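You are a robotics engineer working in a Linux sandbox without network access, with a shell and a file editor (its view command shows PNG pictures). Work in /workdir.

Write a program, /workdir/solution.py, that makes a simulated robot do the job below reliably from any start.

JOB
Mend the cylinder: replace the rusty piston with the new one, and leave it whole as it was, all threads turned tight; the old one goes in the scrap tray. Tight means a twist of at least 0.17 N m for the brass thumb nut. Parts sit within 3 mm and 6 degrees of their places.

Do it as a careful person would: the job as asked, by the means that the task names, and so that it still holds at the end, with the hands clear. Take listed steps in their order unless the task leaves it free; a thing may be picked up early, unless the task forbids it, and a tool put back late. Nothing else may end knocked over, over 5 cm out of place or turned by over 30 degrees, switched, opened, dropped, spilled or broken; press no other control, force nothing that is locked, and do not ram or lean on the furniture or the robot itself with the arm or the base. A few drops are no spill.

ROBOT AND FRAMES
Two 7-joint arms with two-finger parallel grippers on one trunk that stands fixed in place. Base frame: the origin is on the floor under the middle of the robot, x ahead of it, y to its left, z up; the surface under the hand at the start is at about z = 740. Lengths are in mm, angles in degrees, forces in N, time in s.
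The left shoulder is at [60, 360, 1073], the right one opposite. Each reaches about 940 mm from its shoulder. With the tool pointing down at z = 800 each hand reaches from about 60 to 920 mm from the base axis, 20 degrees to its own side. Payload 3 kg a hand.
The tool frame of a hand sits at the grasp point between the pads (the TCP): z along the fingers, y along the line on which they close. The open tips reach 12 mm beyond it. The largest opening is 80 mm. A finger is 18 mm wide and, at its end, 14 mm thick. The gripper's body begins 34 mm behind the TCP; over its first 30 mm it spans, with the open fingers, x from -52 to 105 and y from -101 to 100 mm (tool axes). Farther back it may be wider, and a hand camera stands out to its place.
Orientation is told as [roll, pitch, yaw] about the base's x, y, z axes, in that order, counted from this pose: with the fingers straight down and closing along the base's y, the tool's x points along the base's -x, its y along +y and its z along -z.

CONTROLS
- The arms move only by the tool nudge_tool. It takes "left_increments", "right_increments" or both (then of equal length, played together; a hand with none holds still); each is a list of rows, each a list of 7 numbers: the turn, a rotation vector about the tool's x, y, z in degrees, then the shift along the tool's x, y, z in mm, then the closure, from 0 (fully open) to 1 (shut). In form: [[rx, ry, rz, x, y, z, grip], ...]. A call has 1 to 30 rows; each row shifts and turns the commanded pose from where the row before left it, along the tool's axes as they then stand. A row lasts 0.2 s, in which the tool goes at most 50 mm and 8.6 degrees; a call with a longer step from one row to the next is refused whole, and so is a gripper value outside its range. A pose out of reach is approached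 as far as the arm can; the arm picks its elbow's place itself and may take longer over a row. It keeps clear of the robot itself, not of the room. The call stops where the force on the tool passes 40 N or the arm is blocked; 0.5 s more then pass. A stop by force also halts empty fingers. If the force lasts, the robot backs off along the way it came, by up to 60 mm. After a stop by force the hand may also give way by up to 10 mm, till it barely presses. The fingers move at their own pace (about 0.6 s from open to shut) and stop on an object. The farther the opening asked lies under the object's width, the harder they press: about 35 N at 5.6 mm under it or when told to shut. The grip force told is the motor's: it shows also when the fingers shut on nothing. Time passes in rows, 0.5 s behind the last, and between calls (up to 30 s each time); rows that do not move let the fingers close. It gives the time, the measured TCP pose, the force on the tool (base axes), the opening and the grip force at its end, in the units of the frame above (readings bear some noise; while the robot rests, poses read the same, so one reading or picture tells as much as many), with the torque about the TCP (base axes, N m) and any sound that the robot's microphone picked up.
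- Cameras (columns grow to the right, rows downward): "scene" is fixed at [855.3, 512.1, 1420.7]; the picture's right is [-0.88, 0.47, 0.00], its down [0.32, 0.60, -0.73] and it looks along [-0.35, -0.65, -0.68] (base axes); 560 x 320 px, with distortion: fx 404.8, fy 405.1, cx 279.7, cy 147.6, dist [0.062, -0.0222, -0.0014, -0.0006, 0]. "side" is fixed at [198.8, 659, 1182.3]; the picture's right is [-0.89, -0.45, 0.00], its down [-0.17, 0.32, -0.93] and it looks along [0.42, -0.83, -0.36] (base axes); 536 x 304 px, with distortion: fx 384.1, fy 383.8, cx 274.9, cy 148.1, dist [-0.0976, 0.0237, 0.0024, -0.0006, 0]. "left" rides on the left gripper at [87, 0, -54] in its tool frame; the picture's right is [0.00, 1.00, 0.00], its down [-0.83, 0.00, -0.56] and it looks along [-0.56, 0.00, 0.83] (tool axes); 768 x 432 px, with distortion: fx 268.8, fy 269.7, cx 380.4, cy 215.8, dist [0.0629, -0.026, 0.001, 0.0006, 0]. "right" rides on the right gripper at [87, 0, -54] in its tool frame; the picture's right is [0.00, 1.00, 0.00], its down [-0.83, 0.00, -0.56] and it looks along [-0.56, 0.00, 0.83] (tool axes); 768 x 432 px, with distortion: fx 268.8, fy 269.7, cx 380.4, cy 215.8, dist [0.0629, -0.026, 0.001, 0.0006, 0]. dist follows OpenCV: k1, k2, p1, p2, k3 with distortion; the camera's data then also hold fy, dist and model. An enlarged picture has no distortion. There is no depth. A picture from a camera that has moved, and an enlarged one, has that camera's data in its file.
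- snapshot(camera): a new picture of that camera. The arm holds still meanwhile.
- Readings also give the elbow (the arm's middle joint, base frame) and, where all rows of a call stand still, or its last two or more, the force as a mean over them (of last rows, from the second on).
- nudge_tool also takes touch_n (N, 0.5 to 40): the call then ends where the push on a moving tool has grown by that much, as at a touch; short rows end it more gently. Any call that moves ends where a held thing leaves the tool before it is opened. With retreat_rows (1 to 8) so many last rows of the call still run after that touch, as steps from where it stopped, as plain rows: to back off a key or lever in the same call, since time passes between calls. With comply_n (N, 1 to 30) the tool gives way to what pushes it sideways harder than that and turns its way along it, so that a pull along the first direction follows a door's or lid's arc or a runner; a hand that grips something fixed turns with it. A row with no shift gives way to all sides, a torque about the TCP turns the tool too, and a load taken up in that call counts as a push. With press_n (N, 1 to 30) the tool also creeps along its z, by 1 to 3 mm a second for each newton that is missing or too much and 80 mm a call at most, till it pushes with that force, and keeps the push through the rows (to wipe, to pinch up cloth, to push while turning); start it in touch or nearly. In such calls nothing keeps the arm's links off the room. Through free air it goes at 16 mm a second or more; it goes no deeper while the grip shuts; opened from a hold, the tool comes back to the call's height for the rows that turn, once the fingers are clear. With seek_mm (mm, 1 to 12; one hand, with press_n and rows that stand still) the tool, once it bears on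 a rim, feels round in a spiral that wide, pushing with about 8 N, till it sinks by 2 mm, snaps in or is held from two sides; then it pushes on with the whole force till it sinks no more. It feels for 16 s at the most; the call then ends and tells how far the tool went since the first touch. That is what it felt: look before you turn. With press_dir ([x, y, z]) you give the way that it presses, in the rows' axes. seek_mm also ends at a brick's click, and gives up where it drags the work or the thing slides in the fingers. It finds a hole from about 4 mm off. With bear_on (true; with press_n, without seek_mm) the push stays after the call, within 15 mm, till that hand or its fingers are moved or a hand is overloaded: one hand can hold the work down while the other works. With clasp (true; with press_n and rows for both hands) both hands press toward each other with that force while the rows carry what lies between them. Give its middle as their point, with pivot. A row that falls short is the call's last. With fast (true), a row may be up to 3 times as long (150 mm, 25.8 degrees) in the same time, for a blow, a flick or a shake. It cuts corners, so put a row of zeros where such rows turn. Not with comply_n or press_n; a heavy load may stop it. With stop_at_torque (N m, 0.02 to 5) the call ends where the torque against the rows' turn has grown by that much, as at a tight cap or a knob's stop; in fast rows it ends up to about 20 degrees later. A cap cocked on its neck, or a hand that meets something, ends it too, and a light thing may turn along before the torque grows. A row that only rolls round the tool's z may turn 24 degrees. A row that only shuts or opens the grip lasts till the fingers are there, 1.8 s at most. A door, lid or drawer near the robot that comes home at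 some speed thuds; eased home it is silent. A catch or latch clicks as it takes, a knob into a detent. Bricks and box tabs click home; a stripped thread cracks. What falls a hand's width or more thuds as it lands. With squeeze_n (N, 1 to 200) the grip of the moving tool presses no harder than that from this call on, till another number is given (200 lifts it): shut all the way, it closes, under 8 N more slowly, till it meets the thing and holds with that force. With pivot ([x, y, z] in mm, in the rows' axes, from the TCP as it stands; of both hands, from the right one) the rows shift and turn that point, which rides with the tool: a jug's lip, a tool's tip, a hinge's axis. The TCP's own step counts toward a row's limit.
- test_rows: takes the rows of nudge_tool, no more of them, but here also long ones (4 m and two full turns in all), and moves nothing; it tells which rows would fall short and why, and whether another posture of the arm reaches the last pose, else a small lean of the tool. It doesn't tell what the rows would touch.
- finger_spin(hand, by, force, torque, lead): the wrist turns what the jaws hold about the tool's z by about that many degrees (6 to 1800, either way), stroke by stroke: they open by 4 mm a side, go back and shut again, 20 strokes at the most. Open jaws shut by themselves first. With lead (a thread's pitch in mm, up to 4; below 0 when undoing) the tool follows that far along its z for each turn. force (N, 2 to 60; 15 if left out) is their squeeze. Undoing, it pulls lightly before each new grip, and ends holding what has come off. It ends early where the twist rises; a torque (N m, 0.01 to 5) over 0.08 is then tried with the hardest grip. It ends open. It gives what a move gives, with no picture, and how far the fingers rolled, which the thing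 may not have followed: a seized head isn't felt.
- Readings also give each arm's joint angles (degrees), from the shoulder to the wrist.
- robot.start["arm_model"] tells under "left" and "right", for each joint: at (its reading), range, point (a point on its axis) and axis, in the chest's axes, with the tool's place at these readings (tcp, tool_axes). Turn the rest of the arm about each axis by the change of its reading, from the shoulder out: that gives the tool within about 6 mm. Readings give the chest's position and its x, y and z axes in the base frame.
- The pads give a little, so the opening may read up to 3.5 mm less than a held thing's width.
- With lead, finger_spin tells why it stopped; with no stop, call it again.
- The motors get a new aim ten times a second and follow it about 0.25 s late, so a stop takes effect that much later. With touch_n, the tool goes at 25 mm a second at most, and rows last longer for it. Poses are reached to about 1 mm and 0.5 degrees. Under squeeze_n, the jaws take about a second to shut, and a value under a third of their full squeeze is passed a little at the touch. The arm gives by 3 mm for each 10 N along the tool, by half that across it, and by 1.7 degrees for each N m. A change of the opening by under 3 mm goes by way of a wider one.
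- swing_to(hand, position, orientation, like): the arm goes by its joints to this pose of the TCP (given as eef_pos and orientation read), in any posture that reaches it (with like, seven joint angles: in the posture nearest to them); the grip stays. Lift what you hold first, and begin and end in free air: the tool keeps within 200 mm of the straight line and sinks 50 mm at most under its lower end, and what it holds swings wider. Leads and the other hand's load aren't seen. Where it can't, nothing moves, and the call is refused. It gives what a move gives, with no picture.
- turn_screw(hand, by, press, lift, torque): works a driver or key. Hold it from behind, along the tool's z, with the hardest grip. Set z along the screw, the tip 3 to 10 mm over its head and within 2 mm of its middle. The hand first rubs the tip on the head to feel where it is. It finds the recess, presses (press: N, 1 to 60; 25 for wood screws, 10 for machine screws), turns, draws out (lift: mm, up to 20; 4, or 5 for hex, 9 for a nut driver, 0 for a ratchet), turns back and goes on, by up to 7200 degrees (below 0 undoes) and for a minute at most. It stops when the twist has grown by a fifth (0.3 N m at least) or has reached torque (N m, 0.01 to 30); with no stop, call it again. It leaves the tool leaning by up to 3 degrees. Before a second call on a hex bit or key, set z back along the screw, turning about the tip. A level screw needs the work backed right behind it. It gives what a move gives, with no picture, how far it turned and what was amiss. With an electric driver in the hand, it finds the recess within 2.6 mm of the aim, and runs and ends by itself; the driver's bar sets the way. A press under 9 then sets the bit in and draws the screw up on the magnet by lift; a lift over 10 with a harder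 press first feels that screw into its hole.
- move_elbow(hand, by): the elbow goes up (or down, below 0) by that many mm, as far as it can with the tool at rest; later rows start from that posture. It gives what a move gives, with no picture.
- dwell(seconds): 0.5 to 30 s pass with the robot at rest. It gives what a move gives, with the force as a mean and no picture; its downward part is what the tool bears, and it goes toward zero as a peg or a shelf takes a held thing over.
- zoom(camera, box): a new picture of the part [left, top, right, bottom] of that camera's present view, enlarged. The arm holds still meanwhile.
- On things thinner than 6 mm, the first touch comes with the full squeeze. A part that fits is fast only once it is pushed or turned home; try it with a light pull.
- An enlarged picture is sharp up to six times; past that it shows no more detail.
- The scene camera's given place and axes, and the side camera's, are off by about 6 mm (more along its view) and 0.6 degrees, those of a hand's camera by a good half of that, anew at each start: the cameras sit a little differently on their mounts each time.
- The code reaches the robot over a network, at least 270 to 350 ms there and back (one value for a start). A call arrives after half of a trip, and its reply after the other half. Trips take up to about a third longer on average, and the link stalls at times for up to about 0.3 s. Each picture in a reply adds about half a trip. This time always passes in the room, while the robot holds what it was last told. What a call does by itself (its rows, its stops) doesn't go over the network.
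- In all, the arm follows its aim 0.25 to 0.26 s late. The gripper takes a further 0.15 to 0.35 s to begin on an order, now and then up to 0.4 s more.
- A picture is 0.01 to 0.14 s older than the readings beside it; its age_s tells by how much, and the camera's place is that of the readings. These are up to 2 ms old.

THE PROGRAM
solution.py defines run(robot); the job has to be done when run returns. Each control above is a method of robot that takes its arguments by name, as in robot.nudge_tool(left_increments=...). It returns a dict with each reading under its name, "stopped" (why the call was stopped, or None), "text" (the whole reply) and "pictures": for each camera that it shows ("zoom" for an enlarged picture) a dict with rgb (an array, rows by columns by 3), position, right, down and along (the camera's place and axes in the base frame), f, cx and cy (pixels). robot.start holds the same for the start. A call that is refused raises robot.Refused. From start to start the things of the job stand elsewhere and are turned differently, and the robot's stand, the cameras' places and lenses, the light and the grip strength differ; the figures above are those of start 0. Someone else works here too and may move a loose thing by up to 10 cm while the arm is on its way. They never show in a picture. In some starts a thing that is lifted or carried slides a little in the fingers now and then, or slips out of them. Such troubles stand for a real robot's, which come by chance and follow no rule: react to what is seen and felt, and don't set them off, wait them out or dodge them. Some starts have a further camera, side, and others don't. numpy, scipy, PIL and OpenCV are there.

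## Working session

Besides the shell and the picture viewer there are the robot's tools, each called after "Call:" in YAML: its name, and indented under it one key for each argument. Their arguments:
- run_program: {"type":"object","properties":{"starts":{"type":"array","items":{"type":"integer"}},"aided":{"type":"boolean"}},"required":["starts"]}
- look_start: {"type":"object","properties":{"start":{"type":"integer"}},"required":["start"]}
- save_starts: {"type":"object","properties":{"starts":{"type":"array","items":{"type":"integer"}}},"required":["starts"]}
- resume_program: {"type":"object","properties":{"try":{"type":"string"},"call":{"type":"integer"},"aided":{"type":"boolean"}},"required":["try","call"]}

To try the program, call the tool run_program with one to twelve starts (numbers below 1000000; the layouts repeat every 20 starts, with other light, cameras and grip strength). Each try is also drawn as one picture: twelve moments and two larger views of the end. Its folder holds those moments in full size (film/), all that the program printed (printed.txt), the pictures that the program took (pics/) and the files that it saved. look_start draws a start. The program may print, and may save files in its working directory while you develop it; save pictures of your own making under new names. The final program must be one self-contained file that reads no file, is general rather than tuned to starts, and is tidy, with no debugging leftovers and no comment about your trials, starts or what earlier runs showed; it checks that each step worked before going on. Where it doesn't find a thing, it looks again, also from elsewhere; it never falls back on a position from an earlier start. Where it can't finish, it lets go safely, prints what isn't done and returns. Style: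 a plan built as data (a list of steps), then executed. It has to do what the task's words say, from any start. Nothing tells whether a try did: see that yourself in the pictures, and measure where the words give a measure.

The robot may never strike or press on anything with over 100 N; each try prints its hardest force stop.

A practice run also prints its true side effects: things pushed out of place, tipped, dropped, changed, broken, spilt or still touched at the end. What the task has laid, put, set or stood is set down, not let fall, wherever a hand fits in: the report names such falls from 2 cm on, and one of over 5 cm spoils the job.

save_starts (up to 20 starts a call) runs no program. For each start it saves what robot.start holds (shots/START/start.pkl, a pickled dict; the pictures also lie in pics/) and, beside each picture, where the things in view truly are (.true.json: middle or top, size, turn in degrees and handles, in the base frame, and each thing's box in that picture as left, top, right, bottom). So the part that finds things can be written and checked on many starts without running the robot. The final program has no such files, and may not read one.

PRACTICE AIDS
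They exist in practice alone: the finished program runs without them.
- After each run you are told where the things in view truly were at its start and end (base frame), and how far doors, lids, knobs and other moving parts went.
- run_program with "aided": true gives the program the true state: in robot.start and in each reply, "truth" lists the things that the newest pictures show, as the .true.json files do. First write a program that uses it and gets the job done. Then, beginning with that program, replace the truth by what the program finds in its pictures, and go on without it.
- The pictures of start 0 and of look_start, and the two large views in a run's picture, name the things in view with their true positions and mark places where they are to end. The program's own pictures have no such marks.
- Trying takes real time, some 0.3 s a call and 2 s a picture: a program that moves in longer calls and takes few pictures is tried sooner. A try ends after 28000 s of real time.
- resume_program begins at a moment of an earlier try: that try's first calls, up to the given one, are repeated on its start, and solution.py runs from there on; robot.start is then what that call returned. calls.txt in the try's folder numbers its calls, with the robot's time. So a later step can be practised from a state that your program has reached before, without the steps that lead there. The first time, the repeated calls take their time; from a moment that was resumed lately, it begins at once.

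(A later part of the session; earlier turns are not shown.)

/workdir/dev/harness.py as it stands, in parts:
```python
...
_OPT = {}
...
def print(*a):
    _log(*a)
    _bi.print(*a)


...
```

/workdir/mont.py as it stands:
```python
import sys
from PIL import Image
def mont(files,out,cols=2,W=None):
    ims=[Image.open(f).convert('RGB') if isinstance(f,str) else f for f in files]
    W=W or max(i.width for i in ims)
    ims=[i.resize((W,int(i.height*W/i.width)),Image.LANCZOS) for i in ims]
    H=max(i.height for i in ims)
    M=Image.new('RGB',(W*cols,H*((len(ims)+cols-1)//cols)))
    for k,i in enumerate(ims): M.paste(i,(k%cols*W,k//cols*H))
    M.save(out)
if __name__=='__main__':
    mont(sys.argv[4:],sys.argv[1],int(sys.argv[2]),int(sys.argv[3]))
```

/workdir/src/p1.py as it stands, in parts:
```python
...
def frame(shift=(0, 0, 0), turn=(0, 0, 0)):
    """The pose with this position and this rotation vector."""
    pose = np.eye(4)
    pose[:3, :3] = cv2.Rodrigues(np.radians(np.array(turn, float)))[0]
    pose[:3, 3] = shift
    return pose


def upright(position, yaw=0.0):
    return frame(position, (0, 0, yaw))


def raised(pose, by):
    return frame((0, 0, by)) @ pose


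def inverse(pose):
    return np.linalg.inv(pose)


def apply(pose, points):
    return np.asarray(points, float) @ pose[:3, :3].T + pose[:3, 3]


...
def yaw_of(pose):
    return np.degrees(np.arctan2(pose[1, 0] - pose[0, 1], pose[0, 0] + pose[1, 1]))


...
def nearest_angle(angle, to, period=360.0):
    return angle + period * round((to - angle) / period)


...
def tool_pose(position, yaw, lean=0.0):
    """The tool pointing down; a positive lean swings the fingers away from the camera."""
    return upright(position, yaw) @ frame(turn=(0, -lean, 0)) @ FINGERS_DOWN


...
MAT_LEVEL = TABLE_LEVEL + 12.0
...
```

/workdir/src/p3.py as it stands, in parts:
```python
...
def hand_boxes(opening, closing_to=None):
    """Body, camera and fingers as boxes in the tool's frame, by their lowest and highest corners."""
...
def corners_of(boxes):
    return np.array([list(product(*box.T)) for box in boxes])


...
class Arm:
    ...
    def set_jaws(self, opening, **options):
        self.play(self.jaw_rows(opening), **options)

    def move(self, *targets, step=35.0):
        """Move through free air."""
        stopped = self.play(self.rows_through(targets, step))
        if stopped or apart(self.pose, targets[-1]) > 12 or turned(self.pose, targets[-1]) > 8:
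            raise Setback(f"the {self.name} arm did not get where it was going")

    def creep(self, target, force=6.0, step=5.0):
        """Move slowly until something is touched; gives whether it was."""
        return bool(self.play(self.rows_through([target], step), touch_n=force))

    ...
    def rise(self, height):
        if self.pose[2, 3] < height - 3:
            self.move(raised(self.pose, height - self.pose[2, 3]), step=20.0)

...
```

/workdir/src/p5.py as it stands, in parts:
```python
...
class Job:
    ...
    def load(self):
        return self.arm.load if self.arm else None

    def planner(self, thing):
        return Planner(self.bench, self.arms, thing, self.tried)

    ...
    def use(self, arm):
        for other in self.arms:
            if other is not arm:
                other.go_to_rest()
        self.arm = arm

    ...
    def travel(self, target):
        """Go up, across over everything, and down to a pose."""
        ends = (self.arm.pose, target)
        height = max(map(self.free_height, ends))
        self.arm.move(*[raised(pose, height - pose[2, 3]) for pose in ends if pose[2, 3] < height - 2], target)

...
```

```bash
cd /workdir && cat build.py dev/harness.py ed.py t10.py pv.py truth.py; ls; ls dev runs | head -100; cat dev/e6.py
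```

```text
"""python3 build.py [final] [from=RUN:STEP] [until=N] [extra=dev/x.py] [skip=1,2]"""
import sys,glob,pickle,base64,zlib
a=dict((x.split('=')+[1])[:2] for x in sys.argv[1:])
s=''.join(open(f).read() for f in sorted(glob.glob('src/p*.py')))
if 'final' not in a:
    s+=open('dev/harness.py').read()
    if 'from' in a:
        r,i=a['from'].split(':'); f=glob.glob(f'runs/{r}*/state_{i}.pkl')[0]; raw=open(f,'rb').read()
        s+=f'_OPT["state"]={base64.b64encode(zlib.compress(raw))!r}\n'; print(f,'call',pickle.loads(raw)[1])
    if 'until' in a: s+=f'_OPT["until"]={a["until"]}\n'
    if 'skip' in a: s+=f'_OPT["skip"]=[{a["skip"]}]\n'
    if 'extra' in a: s+=open(a['extra']).read()
compile(s,'solution.py','exec'); open('solution.py','w').write(s); print(len(s.splitlines()),'lines')


# ================================================================ development harness (not part of the final program)
import pickle as _pk, base64 as _b64, zlib as _zl, traceback as _tb, builtins as _bi, time as _time
np.set_printoptions(precision=2, suppress=True, linewidth=200)
_OPT = {}
_LOG = []


def _log(*a):
    _LOG.append(" ".join(map(str, a)))


def print(*a):
    _log(*a)
    _bi.print(*a)


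def _p(pose):
    if pose is None:
        return "None"
    if pose[2, 2] < -0.3:
        return f"{pose[:3, 3]} tyaw {tool_yaw(pose):.1f} lean {lean_of(pose):.1f}"
    return f"{pose[:3, 3]} yaw {yaw_of(pose):.2f} tilt {tilt_of(pose):.1f}"


class _Spy:
    def __init__(self, robot, count):
        self._r, self.count, self.start, self.Refused = robot, count, robot.start, robot.Refused
        self.truth, self.pics, self.last_truth, self.keys = {}, [], [], set()

    def __getattr__(self, name):
        def call(**k):
            self.count += 1
            d = getattr(self._r, name)(**k)
            hand = next((h for h in ("left", "right") if f"{h}_increments" in k), None)
            if hand:
                o = {a: b for a, b in k.items() if "incr" not in a}
                g = lambda key: d.get(f"{hand}_{key}")
                _log(f"  #{self.count} t{d['time']} {hand[0]} n{len(k[hand + '_increments'])} {o or ''} p{g('eef_pos')} o{g('orientation')} "
                     f"F{g('mean force') or g('ft_force')} Tz{g('wrist_torque')[2]} op{g('opening')} j7 {g('joint angles')[6]}"
                     + (f" STOP {d['stopped'].replace('the force on the tool changed by as much as was asked', 'TOUCH').split('; the commanded')[0][:260]}" if d["stopped"] else ""))
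                if "seek_mm" in k or _OPT.get("text") or any(w in d["text"] for w in ("crack", "thud", "click", "sound", "heard")):
                    _log("     TEXT", " | ".join(l for l in d["text"].split("\n") if not l.startswith(("left_", "right_", "chest")))[:600])
                if "crack" in d["text"]:
                    print("CRACK at", self.count)
            else:
                _log(f"  #{self.count} {name} {k}")
                for pic in d.get("pictures", {}).values():
                    self.pics.append((self.count, k.get("camera"), {**pic, "truth": d.get("truth")}))
            if not hand:
                self.last_truth = d.get("truth") or []
            for t in d.get("truth") or []:
                if "centre" in t:
                    key = (t["name"], tuple(t["centre"]), t["tilt"], t["yaw"])
                    if not hand and key not in self.truth:
                        self.truth[key] = 1
                        _log("     TRUTH", *key)
            return d
        return call


def _dump(job):
    b = job.bench
    return dict(arm=job.arm and job.arm.name,
                arms={a.name: {**{k: v for k, v in a.__dict__.items() if k not in ("robot", "lens", "load")},
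                               "lens": a.lens.__dict__} for a in job.arms},
                things={n: {k: v for k, v in t.__dict__.items() if k in ("fitted", "proud", "pose", "sure")} for n, t in b.things.items()},
                bench={k: v for k, v in b.__dict__.items() if k not in ("things", "nuts", "tray", "cover")})


def _load(state, robot):
    job = Job.__new__(Job)
    job.bench, job.arms, job.tried = Bench(), [], []
    job.bench.__dict__.update(state["bench"])
    for n, t in state["things"].items():
        job.bench.things[n].__dict__.update(t)
    for n, d in state["arms"].items():
        a = Arm.__new__(Arm)
        job.arms.append(a)
        a.__dict__.update(d)
        a.lens = Lens.__new__(Lens)
        a.lens.__dict__.update(d["lens"])
        a.robot, a.load = robot, None
    job.arm = next((a for a in job.arms if a.name == state["arm"]), None)
    return job


def _trace(owner, name, show):
    inner = owner[name] if isinstance(owner, dict) else getattr(owner, name)

    def outer(*a, **k):
        t = _time.process_time()
        r = inner(*a, **k)
        t = _time.process_time() - t
        text = show(r, *a)
        if text is not None:
            _log(f"     {name}:", text, f"({t:.1f}s)" if t > 1 else "")
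        return r
    owner.__setitem__(name, outer) if isinstance(owner, dict) else setattr(owner, name, outer)


def _ld(load):
    return f"hold {load.hold.centre} short {load.hold.short} exact {load.exact} grip turn {turn_of(load.grip @ FINGERS_DOWN)}"


_trace(globals(), "fit_cameras", lambda r, seen, c: f"n{len(seen)} " + " ".join(f"{k} {v[:3, 3]} {turn_of(v)}" for k, v in r[0].items()) + f" cyl {_p(r[1])} miss {r[2]:.2f}")
_trace(globals(), "fit_plate", lambda r, v, pl, g, *a: f"{pl[0]} {_p(r)}" + ("" if r is None else f" d {r[:2, 3] - g[:2, 3]} {yaw_of(r) - yaw_of(g):.2f}"))
_trace(globals(), "fit_outline", lambda r, kind, seen, g, sp, *a: None if sp[3] > 30 or sp[5] > 30 else f"{kind.colour} n{len(seen)} {_p(r[0])} miss {r[1]:.2f} d {r[0][:3, 3] - g[:3, 3]}")
_trace(globals(), "measure", lambda r, kind, seen, *a: f"{kind.colour} n{len(seen)} {_p(r)}" + ("" if r is None else f" axis {r[:3, 2]}"))
_trace(Bench, "candidates", lambda r, b, t, v: f"{t.name} " + " ".join(str(p.round()) for p in r))
_trace(Bench, "settle", lambda r, b, t, p: f"{t.name} fitted {t.fitted} proud {t.proud:.1f} {_p(t.pose)}")
_trace(Bench, "take_in", lambda r, b, v: "; ".join(f"{t.name} {t.pose[:3, 3].round()}{'' if t.sure else '?'}" for t in r))
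_trace(Job, "see_grip", lambda r, job: f"{r[:3, 3]} vs grip {job.load.grip[:3, 3]} turn {turn_of(inverse(job.load.grip) @ r)}")
_trace(Planner, "pick", lambda r, pl, place, a: f"{pl.thing.name} -> {place}: " + (f"{r[0].name} {_p(r[2])} {_ld(r[1])}" if r else "None"))
_trace(Job, "carry", lambda r, job, *a: _p(r))
_trace(Job, "turn", lambda r, job, nut, *a: f"{r[0]:.1f} {'STOPPED' * r[1]} proud {nut.proud:.2f} twist {job.arm.twist:.2f}")
_trace(Job, "leave_nut", lambda r, job, nut: f"{nut.name} seen {r:.2f} reckoned {nut.proud:.2f}")


def run(robot):
    first, count = 0, 0
    if "state" in _OPT:
        first, count, state = _pk.loads(_zl.decompress(_b64.b64decode(_OPT["state"])))
    spy = _OPT["spy"] = _Spy(robot, count)
    job = _load(state, spy) if "state" in _OPT else Job(spy)
    try:
        if "before" in _OPT:
            _OPT["before"](job)
        for index, step in list(enumerate(PLAN))[first:_OPT.get("until")]:
            if index in _OPT.get("skip", ()):
                continue
            _log(f"STEP {index} at call {spy.count}: {step.words}")
            _pk.dump((index, spy.count, _dump(job)), open(f"state_{index}.pkl", "wb"))
            if not carry_out(job, step, robot.Refused):
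                job.give_up()
                print("Not done from", step.words)
                return
        _pk.dump((index + 1, spy.count, _dump(job)), open(f"state_{index + 1}.pkl", "wb"))
        if "after" in _OPT:
            _OPT["after"](job)
        print("FINISHED at call", spy.count)
    except Exception:
        print(_tb.format_exc())
    finally:
        _pk.dump(spy.pics, open("pics.pkl", "wb"))
        open("log.txt", "w").write("\n".join(_LOG) + "\n")
def sub(f,a,b):
    s=open(f).read(); assert s.count(a)==1,(f,a[:80],s.count(a)); open(f,'w').write(s.replace(a,b))
# offline planner test
import time,pickle,numpy as np
exec(open('solution.py').read())
class R: pass
def mk(s):
    r=R(); r.start=pickle.load(open(f'shots/{s}/start.pkl','rb')); job=Job(r)
    from truth import truth
    b=job.bench
    for t in truth(s):
        n=t['name']
        if n=='demonstration cylinder': b.cylinder=upright((*t['centre'][:2],MAT_LEVEL),t['yaw'])
        if n=='scrap tray': b.tray.pose=upright((*t['centre'][:2],MAT_LEVEL),t['yaw'])
        if n=='new piston': b.things[n].pose=upright((*t['centre'][:2],MAT_LEVEL),0)
        if n=='cylinder service board':
            b.mat=upright((*t['centre'][:2],MAT_LEVEL),t['yaw']+90); b.mat_half=np.array([158,398.])
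    b.mat_seen=(b.beyond_mat(GRID)<0).astype(np.uint8)
    return job
def show(job,thing,place):
    t=time.time(); pl=job.planner(thing); c=pl.pick(place,job.arms[0])
    print(thing.name,place,f'{time.time()-t:.1f}s', c and (c[0].name,_p(c[2]),_ld(c[1])))
    if c:
        for to in (place,'mat','other hand'):
            cost,r=pl.delivery(c[0],c[1],to)
            if r is not None:
                print('     ',to,round(cost,2),_p(r) if to!='other hand' else (_p(r[0]),r[0][:3,2],_p(r[1]),r[1][:3,2],_ld(r[2]))); break
if __name__=='__main__':
  for s in (0,1,15,19):
    job=mk(s); b=job.bench; T=b.things; print('==',s)
    p=T['new piston']
    if s in (15,19):
        c=np.array((751,163,778) if s==15 else (753,-40,778.)); ax=np.array([np.sin(np.radians(62)),0,np.cos(np.radians(62))])
        p.pose=lying(c-38.5*ax,NEW_PISTON,0,62)
    for n in ('first nut','second nut','cover','rusty piston'):
        show(job,T[n],'tray' if 'rusty' in n else 'mat'); T[n].fitted=False
        T[n].pose=job.planner(T[n]).goals('tray' if 'rusty' in n else 'mat')[0]
    show(job,p,'cylinder')
    if s==0:
        for yaw in (0,90,200):
            p.pose=lying((560,-100,752+19.5),NEW_PISTON,yaw,98); show(job,p,'cylinder')
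        p.pose=upright((600,180,752)); 
        r=T['rusty piston']; r.pose=lying((560,-100,752+14),RUSTY_PISTON,30,98); show(job,r,'tray'); r.pose=b.tray.pose
    p.fitted=True
    for n in ('cover','first nut','second nut'):
        if s==0:
            keep=T[n].pose
            T[n].pose=keep@frame((0,0,26 if n=='cover' else 15),(0,180,0)); show(job,T[n],'cylinder')
            if n=='first nut': T[n].pose=lying(keep[:3,3]+(0,0,12.4),NUT,20,90); show(job,T[n],'cylinder')
            T[n].pose=keep
        show(job,T[n],'cylinder'); T[n].fitted=True
import sys,pickle,glob
from mont import mont
from PIL import Image,ImageDraw
def pics(run): return {c:(cam,p) for c,cam,p in pickle.load(open(glob.glob(f'runs/{run}*/pics.pkl')[0],'rb'))}
def show(run,calls,out='my/t.png',cols=3,W=560):
    P=pics(run); ims=[]
    for c in calls:
        im=Image.fromarray(P[c][1]['rgb']); s=W/max(im.size); im=im.resize((int(im.width*s),int(im.height*s)),Image.LANCZOS)
        b=Image.new('RGB',(W,int(W*.8))); im.thumbnail(b.size); b.paste(im); ImageDraw.Draw(b).text((4,4),str(c),fill=(255,255,0)); ims.append(b)
    mont(ims,out,cols,W)
if __name__=='__main__': show(sys.argv[1],[int(a) for a in sys.argv[2:]])
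import json,glob,pickle
def truth(s):
    out={}
    for f in glob.glob(f'shots/{s}/pics/*.true.json'):
        for t in json.load(open(f))['things']:
            if 'centre' in t:
                out[(t['name'],tuple(t['centre']))]=t
    return list(out.values())
if __name__=='__main__':
  for s in range(20):
    d=pickle.load(open(f'shots/{s}/start.pkl','rb'))
    print('==',s,list(d['pictures']),d['left_eef_pos'],d['right_eef_pos'],d['chest position'],d['left_orientation'])
    for t in sorted(truth(s),key=lambda t:t['name']): print('   ',t['name'],t['centre'],t['size'],t['yaw'],t['foot_top_z'])
build.py
dev
ed.py
mont.py
my
pics
pv.py
runs
shots
solution.py
src
src_old
start0
t1.py
t10.py
t11.py
t2.py
t3.py
t4.py
t5.py
t6.py
t7.py
t8.py
t9.py
truth.py
dev:
e1.py
e2.py
e3.py
e4.py
e5.py
e6.py
harness.py
lib0.py

runs:
002_start0
003_start0
004_start0
005_start0
006_start0
007_start0
008_start0
009_start0
010_start0
010_start21
010_start22
010_start23
011_start24
011_start25
011_start26
011_start27
011_start28
011_start29
011_start30
011_start31
011_start32
011_start33
011_start34
011_start36
012_start25
012_start26
012_start27
012_start32
012_start35
012_start39


def _after(job):
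    for way in (1, -1):
        for nut in job.bench.nuts:
            print("PROBE", nut.name, way)
            job.reach_for_fitted(nut)
            arm = job.arm
            arm.set_jaws(0, squeeze_n=FULL_SQUEEZE)
            y0, out = arm.yaw(), []
            for i in range(10):
                arm.play(arm.roll_rows(1.5 * way, 1.5) + [arm.row()])
                out.append(f"{y0 - arm.yaw():.1f}:{arm.twist:.2f}")
            print("CURVE", nut.name, way, *out)
            job.let_go_of(nut)
            job.measure_height(nut)


_OPT["after"] = _after
```

```bash
cd /workdir && ls runs/012_start25 runs/012_start25/film runs/012_start35; cat runs/012_start25/printed.txt; tail -60 runs/012_start25/log.txt | cut -c1-260; nproc; free -g
```

```text
runs/012_start25:
calls.txt
film
film.png
log.txt
pics
pics.pkl
printed.txt
solution.py
state_0.pkl
state_1.pkl
state_2.pkl
state_3.pkl

runs/012_start25/film:
00_0s.png
01_22s.png
02_48s.png
03_80s.png
04_102s.png
05_122s.png
06_150s.png
07_182s.png
08_217s.png
09_273s.png
10_339s.png
11_398s.png

runs/012_start35:
calls.txt
film
film.png
log.txt
pics
pics.pkl
printed.txt
solution.py
state_0.pkl
state_1.pkl
state_2.pkl
state_3.pkl
state_4.pkl
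state_5.pkl
state_6.pkl
state_7.pkl
Setback while trying to take off the first nut: the first nut slipped out of the fingers.
Setback while trying to take off the first nut: no hand can get at the first nut.
Setback while trying to take off the first nut: no hand can get at the first nut.
Setback while trying to take off the first nut: no hand can get at the first nut.
Setback while trying to take off the first nut: no hand can get at the first nut.
Setback while trying to take off the first nut: no hand can get at the first nut.
Setback while trying to take off the first nut: no hand can get at the first nut.
Setback while trying to take off the first nut: no hand can get at the first nut.
Not done from take off the first nut
     candidates: first nut [514. -29. 777.] 
  #126 t317.5 r n12  p[475.2, -19.4, 909.6] o[-0.1, 0.4, -14.2] F[0.2, 0.9, 0.2] Tz-0.01 op10.1 j7 73.7
  #127 zoom {'camera': 'right', 'box': [343, 178, 426, 256]}
  #128 t320.2 r n7  p[481.1, -52.7, 910.2] o[0.1, -0.3, 36.3] F[0.5, 0.5, -0.2] Tz0.0 op10.1 j7 26.7
  #129 zoom {'camera': 'right', 'box': [342, 176, 425, 255]}
  #130 t323.1 r n7  p[511.0, -69.5, 910.6] o[-0.3, 0.2, 86.2] F[-0.1, -0.3, 0.0] Tz0.02 op10.1 j7 -20.2
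  #131 zoom {'camera': 'right', 'box': [343, 177, 426, 256]}
     fit_outline: brass n3 [513.13 -28.96 768.21] yaw 0.00 tilt 0.0 miss 0.13 d [-0.56 -0.08  0.83] 
     measure: brass n3 [513.13 -28.96 768.21] yaw 0.00 tilt 0.0 axis [0. 0. 1.] 
     settle: first nut fitted False proud 0.0 [513.13 -28.96 768.21] yaw 0.00 tilt 0.0 
  #132 t326.0 r n7  p[445.2, -62.9, 1009.5] o[-0.1, 0.1, 37.4] F[-0.2, 0.2, 0.2] Tz0.0 op10.1 j7 22.2
  #133 snapshot {'camera': 'right'}
     fit_plate: 80.0 [544.51  11.94 752.  ] yaw 120.77 tilt 0.0 d [ 0.07 -0.51] 0.10 
     take_in: first nut [513. -29. 768.]; scrap tray [ 621. -275.  752.]; new piston [702. -29. 752.] 
     pick: first nut -> mat: None (10.0s)
Setback while trying to take off the first nut: no hand can get at the first nut.
  #134 t338.8 r n6  p[388.0, -21.2, 1011.0] o[0.2, -0.2, -3.9] F[1.1, 0.2, -0.5] Tz-0.02 op10.1 j7 65.9
  #135 snapshot {'camera': 'right'}
     candidates: first nut  
  #136 t342.4 r n11  p[482.3, -150.9, 1008.0] o[0.4, -0.2, 76.7] F[-0.6, -0.2, -0.5] Tz0.0 op10.1 j7 -17.2
  #137 snapshot {'camera': 'right'}
     candidates: first nut [514. -29. 777.] 
  #138 t346.1 r n12  p[477.4, -20.0, 911.1] o[-0.2, -0.3, -14.7] F[-0.1, 0.4, 0.0] Tz0.0 op10.1 j7 75.6
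  #139 zoom {'camera': 'right', 'box': [344, 172, 427, 251]}
  #140 t349.0 r n7  p[479.9, -52.1, 909.4] o[0.1, 0.1, 36.7] F[-0.4, 1.1, 0.3] Tz-0.02 op10.1 j7 27.7
  #141 zoom {'camera': 'right', 'box': [340, 178, 423, 257]}
  #142 t351.8 r n7  p[511.0, -69.9, 909.8] o[0.1, 0.1, 86.1] F[-0.1, 0.0, -0.2] Tz0.01 op10.1 j7 -19.6
  #143 zoom {'camera': 'right', 'box': [342, 178, 425, 257]}
     fit_outline: brass n3 [513.14 -28.86 768.37] yaw 0.00 tilt 0.0 miss 0.11 d [-0.55 -0.17  0.76] 
     measure: brass n3 [513.14 -28.86 768.37] yaw 0.00 tilt 0.0 axis [0. 0. 1.] 
     settle: first nut fitted False proud 0.0 [513.14 -28.86 768.37] yaw 0.00 tilt 0.0 
  #144 t354.6 r n7  p[446.0, -63.7, 1009.4] o[0.3, -0.3, 37.3] F[0.1, 0.6, 0.0] Tz0.01 op10.1 j7 23.1
  #145 snapshot {'camera': 'right'}
     fit_plate: 80.0 [544.44  12.22 752.  ] yaw 120.82 tilt 0.0 d [ 0.   -0.23] 0.16 
     take_in: first nut [513. -29. 768.]; scrap tray [ 621. -275.  752.]; new piston [702. -29. 752.] 
     pick: first nut -> mat: None (10.3s)
Setback while trying to take off the first nut: no hand can get at the first nut.
  #146 t367.7 r n6  p[387.1, -20.4, 1010.0] o[-0.2, -0.1, -3.8] F[-0.5, 0.2, 0.3] Tz0.02 op10.1 j7 66.4
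  #147 snapshot {'camera': 'right'}
     candidates: first nut  
  #148 t371.3 r n11  p[483.5, -151.6, 1009.8] o[0.2, 0.1, 76.3] F[-0.5, -0.3, -0.9] Tz0.01 op10.1 j7 -16.3
  #149 snapshot {'camera': 'right'}
     candidates: first nut [514. -29. 777.] 
  #150 t375.1 r n12  p[475.1, -20.5, 908.5] o[-0.1, -0.3, -14.1] F[-0.1, -0.8, -0.6] Tz0.0 op10.1 j7 76.4
  #151 zoom {'camera': 'right', 'box': [343, 176, 428, 255]}
  #152 t377.9 r n7  p[481.3, -51.4, 910.0] o[0.1, 0.0, 36.5] F[0.4, -0.5, -0.1] Tz0.0 op10.1 j7 28.9
  #153 zoom {'camera': 'right', 'box': [340, 176, 423, 255]}
  #154 t380.6 r n7  p[510.9, -70.4, 911.1] o[0.1, -0.1, 85.9] F[0.2, -1.3, 0.7] Tz0.0 op10.1 j7 -18.9
  #155 zoom {'camera': 'right', 'box': [342, 177, 424, 255]}
     fit_outline: brass n3 [513.33 -28.92 768.15] yaw 0.00 tilt 0.0 miss 0.12 d [-0.24 -0.07  0.47] 
     measure: brass n3 [513.33 -28.92 768.15] yaw 0.00 tilt 0.0 axis [0. 0. 1.] 
     settle: first nut fitted False proud 0.0 [513.33 -28.92 766.5 ] yaw 0.00 tilt 0.0 
  #156 t383.5 r n7  p[444.2, -62.9, 1011.0] o[-0.4, 0.0, 37.1] F[0.5, 0.3, -0.6] Tz0.02 op10.1 j7 25.1
  #157 snapshot {'camera': 'right'}
     fit_plate: 80.0 [544.29  12.01 752.  ] yaw 120.82 tilt 0.0 d [-0.15 -0.45] 0.15 
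     take_in: first nut [513. -29. 766.]; scrap tray [ 621. -275.  752.]; new piston [702. -29. 752.] 
     pick: first nut -> mat: None (9.4s)
Setback while trying to take off the first nut: no hand can get at the first nut.
  #158 t397.3 r n15  p[352.5, -480.5, 1095.0] o[0.4, -0.1, 0.3] F[-0.5, 0.5, 0.2] Tz-0.01 op10.1 j7 22.9
Not done from take off the first nut
2
               total        used        free      shared  buff/cache   available
Mem:               3           0           3           0           0           3
Swap:              0           0           0
```

View /workdir/start0/pics/000_side.png

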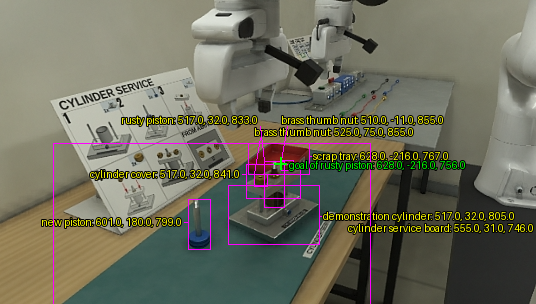

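```bash
cd /workdir && python3 pv.py 012_start25 133 139 141 143 135 137; cp my/t.png my/t1.png; grep -n "slipped\|STOP" runs/012_start25/log.txt | cut -c1-400 | head; tail -25 runs/012_start35/log.txt | cut -c1-220
```

```text
123:  #72 t193.4 r n29  p[560.5, 2.3, 912.5] o[0.1, -0.3, -159.0] F[0.4, 0.2, 1.0] Tz0.0 op0.2 j7 -132.5 STOP stopped in row 7 (right hand): the held thing left the tool
124:Setback while trying to take off the first nut: the first nut slipped out of the fingers.
     pick: new piston -> cylinder: None (1.5s)
Setback while trying to fit the new piston: no hand can get at the new piston.
  #247 t601.0 l n9  p[426.4, 110.1, 1010.7] o[-0.1, -0.3, -34.8] F[-0.5, -0.2, 0.6] Tz0.03 op10.1 j7 40.0
  #248 snapshot {'camera': 'left'}
     fit_plate: 80.0 [528.63  38.11 752.  ] yaw 101.32 tilt 0.0 d [-0.59 -0.36] -0.12 
     take_in: first nut [441. 190. 752.]; second nut [ 441. -131.  752.]; cover [561. 229. 752.]; scrap tray [ 589. -234.  752.]; rusty piston [ 588. -234.  758.]; new piston [714. 158. 762.]? 
  #249 t604.1 l n8  p[646.8, 260.9, 1007.3] o[-0.3, 0.1, -57.1] F[0.3, 0.0, 0.2] Tz0.01 op10.1 j7 -10.2
  #250 snapshot {'camera': 'left'}
     candidates: new piston  
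  #251 t607.5 l n11  p[599.7, 111.1, 1009.9] o[0.2, -0.1, 23.2] F[0.7, 0.3, 0.7] Tz-0.01 op10.1 j7 80.1
  #252 snapshot {'camera': 'left'}
     candidates: new piston [719. 150. 761.] 
  #253 t611.2 l n12  p[679.7, 243.9, 941.7] o[-0.2, -0.2, -68.1] F[-0.6, -0.8, 0.0] Tz0.02 op10.1 j7 -20.9
  #254 zoom {'camera': 'left', 'box': [295, 158, 463, 300]}
  #255 t614.6 l n11  p[630.5, 176.5, 911.0] o[0.3, -0.2, -17.6] F[0.7, -0.3, -0.5] Tz-0.02 op10.1 j7 38.4
  #256 zoom {'camera': 'left', 'box': [284, 161, 471, 317]}
  #257 t617.4 l n7  p[638.1, 98.0, 908.7] o[0.1, 0.1, 32.2] F[0.1, 0.0, 0.0] Tz0.01 op10.1 j7 90.4
  #258 zoom {'camera': 'left', 'box': [284, 167, 472, 322]}
     fit_outline: blue n3 [717.97 150.92 753.79] yaw 0.00 tilt 0.0 miss 1.47 d [-1.05  0.51  1.06] 
     measure: blue n3 [714.17 157.96 762.26] yaw -56.79 tilt 100.2 axis [ 0.54 -0.82 -0.18] (7.1s)
     settle: new piston fitted False proud 0.0 [714.17 157.96 762.26] yaw -56.79 tilt 100.2 
     pick: new piston -> cylinder: None (1.5s)
Setback while trying to fit the new piston: no hand can get at the new piston.
  #259 t630.8 l n18  p[348.8, 481.7, 1100.3] o[-0.4, -0.1, -0.1] F[0.3, 0.6, -1.0] Tz0.05 op10.1 j7 28.9
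Not done from fit the new piston
```

View /workdir/my/t1.png

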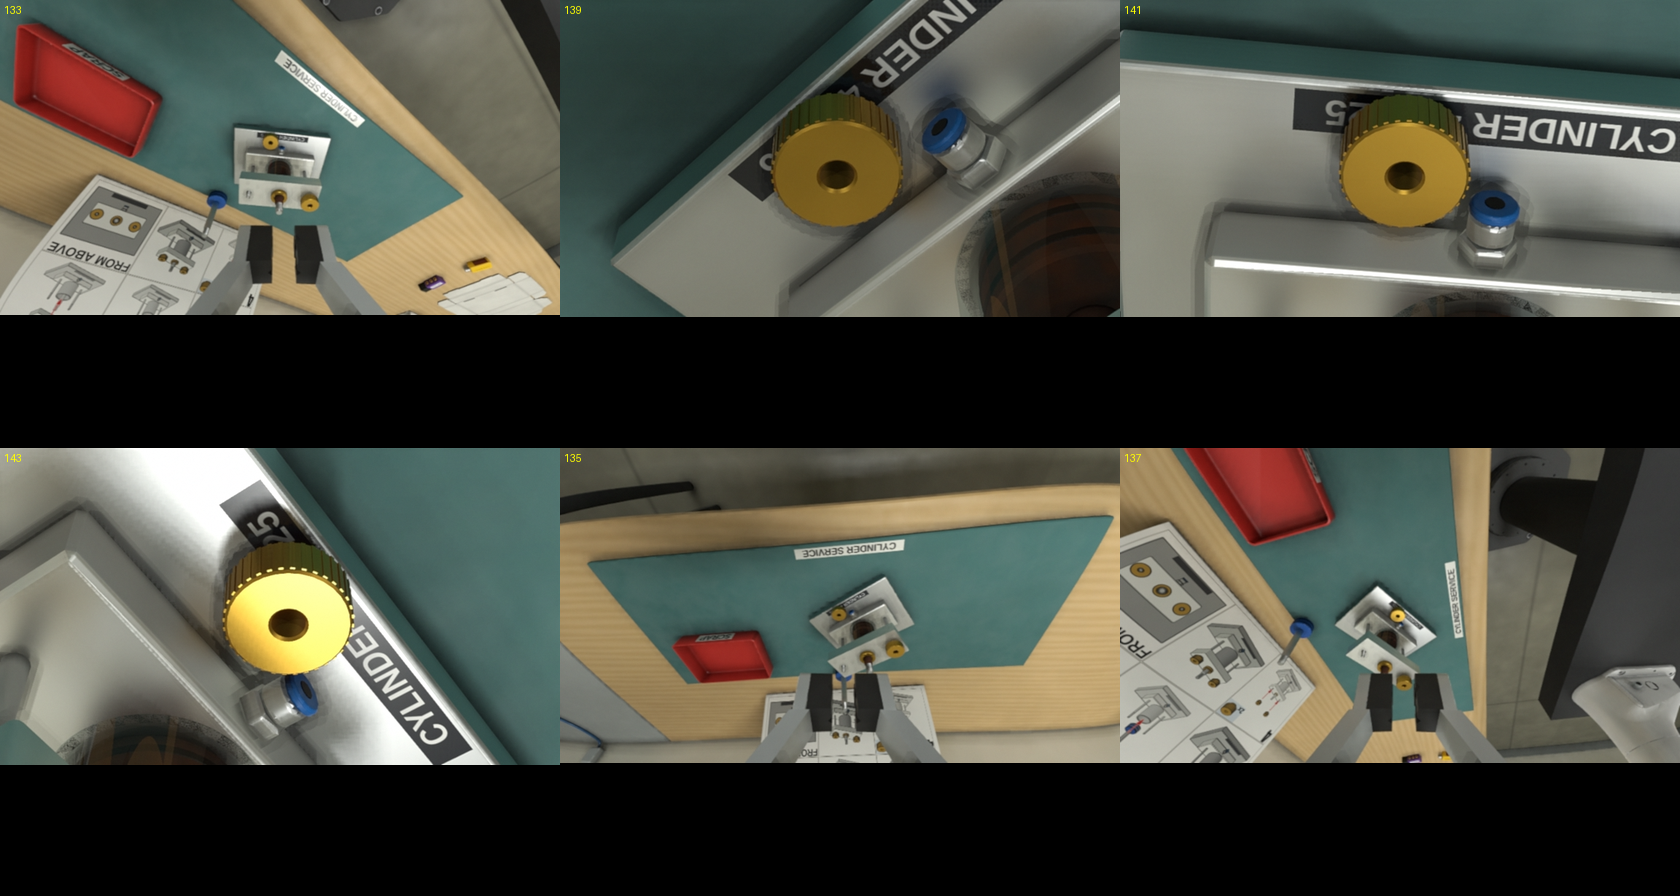

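```bash
cd /workdir && for d in runs/010* runs/011* runs/012*; do for f in $d/log.txt $d/printed.txt; do [ -f $f ] && grep -B1 -A1 "left the tool" $f | cut -c1-250 | sed "s|^|${d#runs/} |"; done; done | head -70; cat shots/15/pics/000_scene.true.json | head -c 2500
```

```text
010_start21   #87 t274.7 r n30  p[598.5, 189.1, 851.7] o[0.2, -0.1, 25.5] F[-0.4, 0.5, 0.2] Tz-0.05 op18.2 j7 27.2
010_start21   #88 t275.8 r n1  p[597.9, 189.8, 851.1] o[0.2, -0.1, 25.4] F[-0.4, 0.3, -0.9] Tz0.01 op6.3 j7 27.3 STOP stopped in row 1 (right hand): the held thing left the tool
010_start21 Setback while trying to take off the second nut: the second nut slipped out of the fingers.
010_start21 --
010_start21   #106 t307.7 l n2 {'touch_n': 9.0} p[597.6, 188.9, 772.1] o[0.1, -0.1, -37.5] F[0.1, 0.4, -0.1] Tz-0.02 op23.8 j7 -22.4
010_start21   #107 t309.9 l n14  p[598.3, 188.9, 911.2] o[0.1, -0.4, -37.5] F[0.1, -0.2, 0.0] Tz-0.01 op0.0 j7 -20.9 STOP stopped in row 7 (left hand): the held thing left the tool
010_start21 Setback while trying to take off the second nut: the second nut slipped out of the fingers.
010_start23   #182 t440.3 r n2 {'touch_n': 9.0} p[440.7, -111.1, 773.8] o[0.0, 0.1, 32.8] F[-0.5, -0.1, -0.8] Tz0.02 op24.1 j7 29.7
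010_start23   #183 t442.8 r n30  p[444.8, -98.8, 913.0] o[0.1, -0.1, 51.5] F[-0.1, -0.1, -0.6] Tz0.0 op0.1 j7 -15.6 STOP stopped in row 9 (right hand): the held thing left the tool
010_start23 Setback while trying to screw on the first nut: the first nut slipped out of the fingers.
011_start25   #92 t275.5 l n4 {'touch_n': 9.0} p[522.1, 50.4, 883.9] o[-0.2, 0.2, 65.4] F[-0.2, 0.6, -0.3] Tz-0.03 op24.3 j7 91.6
011_start25   #93 t277.8 l n21  p[507.8, 2.8, 912.2] o[0.2, 0.3, 37.4] F[-0.5, -1.5, -0.2] Tz-0.01 op0.0 j7 70.1 STOP stopped in row 7 (left hand): the held thing left the tool
011_start25 Setback while trying to take off the second nut: the second nut slipped out of the fingers.
011_start32 Setback while trying to take off the cover: the cover slid in the fingers.
011_start32   #117 t329.0 l n7  p[683.6, 390.4, 827.5] o[-0.3, -0.1, 2.8] F[0.3, 0.3, -0.2] Tz0.0 op0.0 j7 -6.9 STOP stopped in row 1 (left hand): the held thing left the tool
011_start32 Setback while trying to take off the cover: the cover slipped out of the fingers.
012_start25      see_grip: [-0.04  0.1  13.95] vs grip [-0.  0. 15.] turn [0.   0.09 0.  ] 
012_start25   #72 t193.4 r n29  p[560.5, 2.3, 912.5] o[0.1, -0.3, -159.0] F[0.4, 0.2, 1.0] Tz0.0 op0.2 j7 -132.5 STOP stopped in row 7 (right hand): the held thing left the tool
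012_start25 Setback while trying to take off the first nut: the first nut slipped out of the fingers.
012_start32      see_grip: [-0.02  0.04 14.17] vs grip [-0.  0. 15.] turn [-0.   0.1 -0. ] 
012_start32   #71 t195.2 l n15  p[580.5, -68.9, 823.5] o[-0.1, 0.3, -0.1] F[-0.5, -0.5, 0.0] Tz-0.01 op0.0 j7 33.3 STOP stopped in row 15 (left hand): the held thing left the tool
012_start32      TEXT time: 195.2 | left joints allow a turn about the tool's z of: [270.0, -110.0] | heard: thud | stopped in row 15 (left hand): the held thing left the tool; the commanded pose is now the measured one
012_start32 Setback while trying to take off the first nut: the first nut slipped out of the fingers.
012_start32 --
012_start32      see_grip: [-0.22 -0.06 15.48] vs grip [-0.25  0.   15.3 ] turn [ 0.    0.12 -0.  ] 
012_start32   #257 t627.5 l n16  p[541.3, -30.3, 913.1] o[0.1, -0.3, -0.6] F[0.4, -0.5, 0.1] Tz0.0 op0.0 j7 34.5 STOP stopped in row 7 (left hand): the held thing left the tool
012_start32 Setback while trying to screw on the second nut: the second nut slipped out of the fingers.
012_start35   #171 t425.3 l n2 {'touch_n': 9.0} p[716.8, 167.4, 771.3] o[13.6, -6.7, -4.0] F[-0.3, -0.3, -0.8] Tz0.02 op38.4 j7 16.7
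012_start35   #172 t434.9 l n21  p[715.9, 167.7, 985.4] o[13.4, -7.0, -4.2] F[-1.0, 0.7, 0.5] Tz-0.02 op0.1 j7 16.1 STOP stopped in row 9 (left hand): the held thing left the tool
012_start35 Setback while trying to fit the new piston: the new piston slipped out of the fingers.
012_start39      see_grip: [ 0.37  0.18 14.86] vs grip [ 0.3  0.  14.9] turn [0.   0.12 0.  ] 
012_start39   #231 t609.6 r n27  p[577.8, 21.6, 913.2] o[0.4, -0.2, 36.2] F[0.0, 0.8, 0.5] Tz0.04 op0.1 j7 -27.2 STOP stopped in row 8 (right hand): the held thing left the tool
012_start39 Setback while trying to screw on the first nut: the first nut slipped out of the fingers.
{"time_s": 0.0, "things": [{"name": "demonstration cylinder", "centre": [529.0, 38.0, 805.0], "size": [160.0, 120.0, 107.0], "yaw": -79.0, "tilt": 0, "foot_top_z": [752.0, 859.0], "box": [247, 148, 305, 191]}, {"name": "new piston", "centre": [751.0, 163.0, 778.0], "size": [39.0, 39.0, 94.0], "yaw": 22.0, "tilt": 62, "foot_top_z": [735.0, 821.0], "box": [320, 119, 350, 137]}, {"name": "cylinder cover", "centre": [529.0, 38.0, 841.0], "size": [116.0, 50.0, 26.0], "yaw": -79.0, "tilt": 0, "foot_top_z": [828.0, 854.0], "box": [260, 132, 291, 163]}, {"name": "brass thumb nut", "centre": [520.0, 82.0, 855.0], "size": [25.0, 25.0, 15.0], "yaw": -79.0, "tilt": 0, "foot_top_z": [848.0, 863.0], "box": [265, 128, 274, 136]}, {"name": "brass thumb nut", "centre": [537.0, -5.0, 855.0], "size": [25.0, 25.0, 15.0], "yaw": -79.0, "tilt": 0, "foot_top_z": [848.0, 863.0], "box": [276, 147, 286, 155]}, {"name": "rusty piston", "centre": [529.0, 38.0, 833.0], "size": [39.0, 39.0, 94.0], "yaw": -79.0, "tilt": 0, "foot_top_z": [786.0, 880.0], "box": [268, 135, 280, 164]}, {"name": "scrap tray", "top": [588.0, -235.0, 756.0], "size": [150.0, 110.0], "yaw":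 88.0}, {"name": "scrap tray", "centre": [588.0, -235.0, 767.0], "size": [160.0, 120.0, 30.0], "yaw": -92.0, "tilt": 0, "foot_top_z": [752.0, 782.0], "box": [289, 205, 349, 267]}, {"name": "cylinder service board", "centre": [535.0, 16.0, 746.0], "size": [800.0, 320.0, 12.0], "yaw": -92.0, "tilt": 0, "foot_top_z": [740.0, 752.0], "box": [216, 91, 373, 307]}, {"name": "cylinder leaflet", "centre": [872.0, 98.0, 873.0], "size": [420.0, 193.0, 265.0], "yaw": -81.0, "tilt": 0, "foot_top_z": [740.0, 1005.0], "box": [323, 35, 454, 197]}]}
```

```bash
cd /workdir && python3 -c "
from PIL import Image
import pickle
ims=[]
for s in range(20):
    d=pickle.load(open(f'shots/{s}/start.pkl','rb'))
    if 'side' in d['pictures']: ims.append(Image.fromarray(d['pictures']['side']['rgb']))
print(len(ims))
from mont import mont
mont(ims[:9],'my/t.png',3,600)
"
```

```text
20
```

View /workdir/my/t.png

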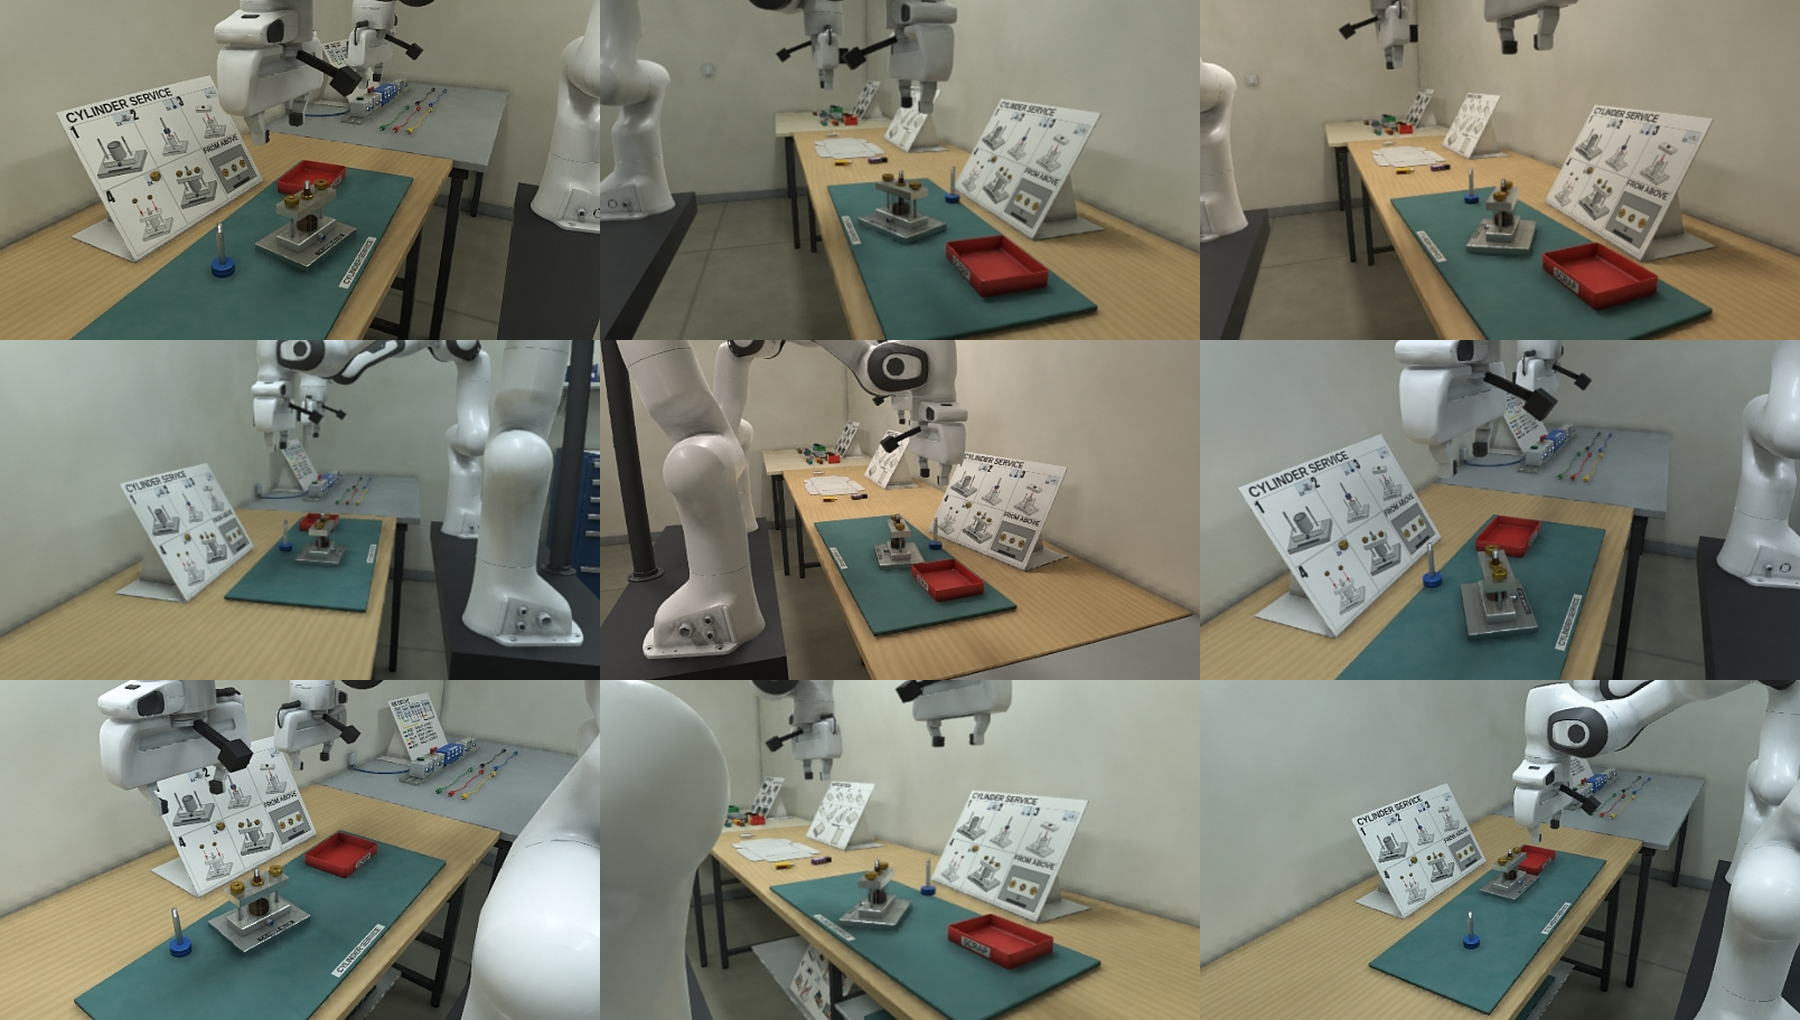

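```bash
cd /workdir && cat > dev/e7.py <<'EOF'


def _before(job):
    b = job.bench
    job.use(job.arms[0])
    arm = job.arm
    arm.set_jaws(33)
    yaw = nearest_angle(yaw_of(b.cylinder) + 90, 0, 180)
    cyl = upright(b.cylinder[:3, 3], yaw)        # x across, pointing away from the robot
    # the side of the body that has no camera, and the other, against the cover's near face
    for turn, name in ((0, "-x"), (180, "+x")):
        for z in (826, 818, 812, 805, 795, 783) if turn == 0 else ():
            start = cyl @ tool_pose((-25 - 62, 0, z - MAT_LEVEL), turn)
            job.travel(start) if z == 826 else arm.move(start)
            hit = arm.creep(cyl @ tool_pose((-25 - 14, 0, z - MAT_LEVEL), turn), 2.0, 1.5)
            p = apply(inverse(cyl), arm.pose[:3, 3])
            print("SIDE", name, f"behind {854 - arm.pose[2, 3]:.1f} extent {-p[0] - 25:.1f} hit {hit} F {arm.force}")
            arm.move(start)
    # support function against the mat
    spot = job.planner(b.cover).spots[0][:3, 3]
    spot = np.array([480., 260, 0]) if b.things["new piston"].pose[1, 3] < 60 else np.array([470., 300, 0])
    print("spot", spot, b.things["new piston"].pose[:3, 3])
    for yaw, lean, roll in ((90, 0, 0), (90, 20, 0), (90, 30, 0), (90, 40, 0), (90, 55, 0), (90, -30, 0), (90, -50, 0), (90, -65, 0), (90, -78, 0),
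                            (0, 0, 15), (0, 0, 25), (0, 0, 40), (0, 0, -25)):
        tool = tool_pose(spot + (0, 0, 850), yaw, lean) @ frame(turn=(roll, 0, 0))
        try:
            arm.move(tool)
            low = apply(tool, corners_of(hand_boxes(33)).reshape(-1, 3))[:, 2].min()
            arm.move(raised(tool, MAT_LEVEL + 8 - low))
            hit = arm.creep(raised(arm.pose, -50), 2.5, 1.5)
            print("MAT", lean, roll, f"height {arm.pose[2, 3] - MAT_LEVEL:.1f} model {850 - low:.1f} hit {hit} F {arm.force} down {-arm.pose[2, :3]}")
            arm.rise(850)
        except Exception as e:
            print("MAT", lean, roll, e)


_OPT["before"] = _before
_OPT["skip"] = range(20)
EOF
python3 build.py from=012_start26:3 extra=dev/e7.py; grep -m3 "take_in\|settle" runs/012_start26/log.txt; sed -n '/#184/,/#187/p' runs/012_start26/log.txt | cut -c1-700
```

```text
runs/012_start26/state_3.pkl call 37
1761 lines
     take_in: scrap tray [560. -85. 752.] (1.4s)
     take_in: scrap tray [564. -83. 752.] 
     settle: new piston fitted False proud 0.0 [598.21 385.74 752.  ] yaw 0.00 tilt 0.0 
  #184 t444.9 l n30 {'touch_n': 5.0} p[540.4, 239.8, 860.2] o[0.2, -0.2, -99.6] F[1.2, 0.6, -2.4] Tz-0.01 op49.7 j7 -51.6
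  #185 t446.8 l n11 {'touch_n': 5.0} p[540.3, 239.9, 854.6] o[0.1, -0.2, -99.6] F[0.4, -0.4, -2.5] Tz-0.01 op49.7 j7 -51.0 STOP stopped in row 6 (left hand): TOUCH
  #186 t453.1 l n3 {'press_n': 8.0, 'seek_mm': 4.0, 'press_dir': [np.float64(0.003490651415223732), np.float64(-0.001745317732760636), np.float64(0.9999923845803573)]} p[540.3, 240.7, 848.5] o[-0.1, 0.0, -99.7] F[-0.73, 0.4, 4.02] Tz0.04 op49.7 j7 -50.3 STOP stopped in row 3 (left hand): the force on the tool passed its limit at 40 N (the readings are from after the stop)
     TEXT time: 453.1 | left joints allow a turn about the tool's z of: [170.0, -190.0] | the left tool went since the first touch: [-0.1, 0.6, 0.0] | stops so far: 1, the hardest at 40 N | stopped in row 3 (left hand): the force on the tool passed its limit at 40 N (the readings are from after the stop); the commanded pose is now the measured one
  #187 t454.6 l n1  p[540.4, 240.7, 848.5] o[-0.1, 0.0, -99.7] F[0.02, -0.02, -0.38] Tz0.01 op67.6 j7 -50.3
```

```bash
cd /workdir && for s in 27 32 39; do echo $s; grep  "fit_cameras" runs/012_start$s/log.txt | tail -1; grep -m3 "take_in\|settle" runs/012_start$s/log.txt; done
```

```text
27
     fit_cameras: n20 left [-2.07 -0.28 -0.08] [0.25 0.19 0.15] right [ 1.48  4.72 -1.95] [ 0.24 -0.02 -0.27] cyl [549.01 111.75 752.  ] yaw 42.66 tilt 0.0 miss 0.11 (3.8s)
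     take_in: scrap tray [ 639. -154.  752.]; new piston [739. 181. 752.]? (1.5s)
     take_in: scrap tray [ 648. -159.  752.]; new piston [739. 181. 752.]? 
     settle: new piston fitted False proud 0.0 [741.94 182.32 752.  ] yaw 0.00 tilt 0.0 
32
     fit_cameras: n20 left [ 0.18 -0.77 -3.8 ] [0.14 0.03 0.35] right [-1.87  0.42  1.06] [-0.06  0.11 -0.22] cyl [681.85  79.6  752.  ] yaw 92.39 tilt 0.0 miss 0.11 (4.2s)
     take_in:  
     take_in: scrap tray [ 725. -124.  752.]; new piston [632. 252. 752.]? (1.4s)
     take_in: scrap tray [ 725. -124.  752.]; new piston [632. 252. 752.]? 
39
     fit_cameras: n20 left [ 0.7   2.67 -4.54] [ 0.02 -0.05  0.17] right [-0.98 -3.31 -4.14] [-0.19  0.03 -0.25] cyl [ 514.2 -138.9  752. ] yaw 67.99 tilt 0.0 miss 0.11 (4.2s)
     take_in: scrap tray [ 598. -327.  752.] (1.3s)
     take_in: scrap tray [ 598. -327.  752.]; new piston [724. -42. 752.]? 
     settle: new piston fitted False proud 0.0 [710.44 -42.71 756.53] yaw 4.25 tilt 69.5 
```

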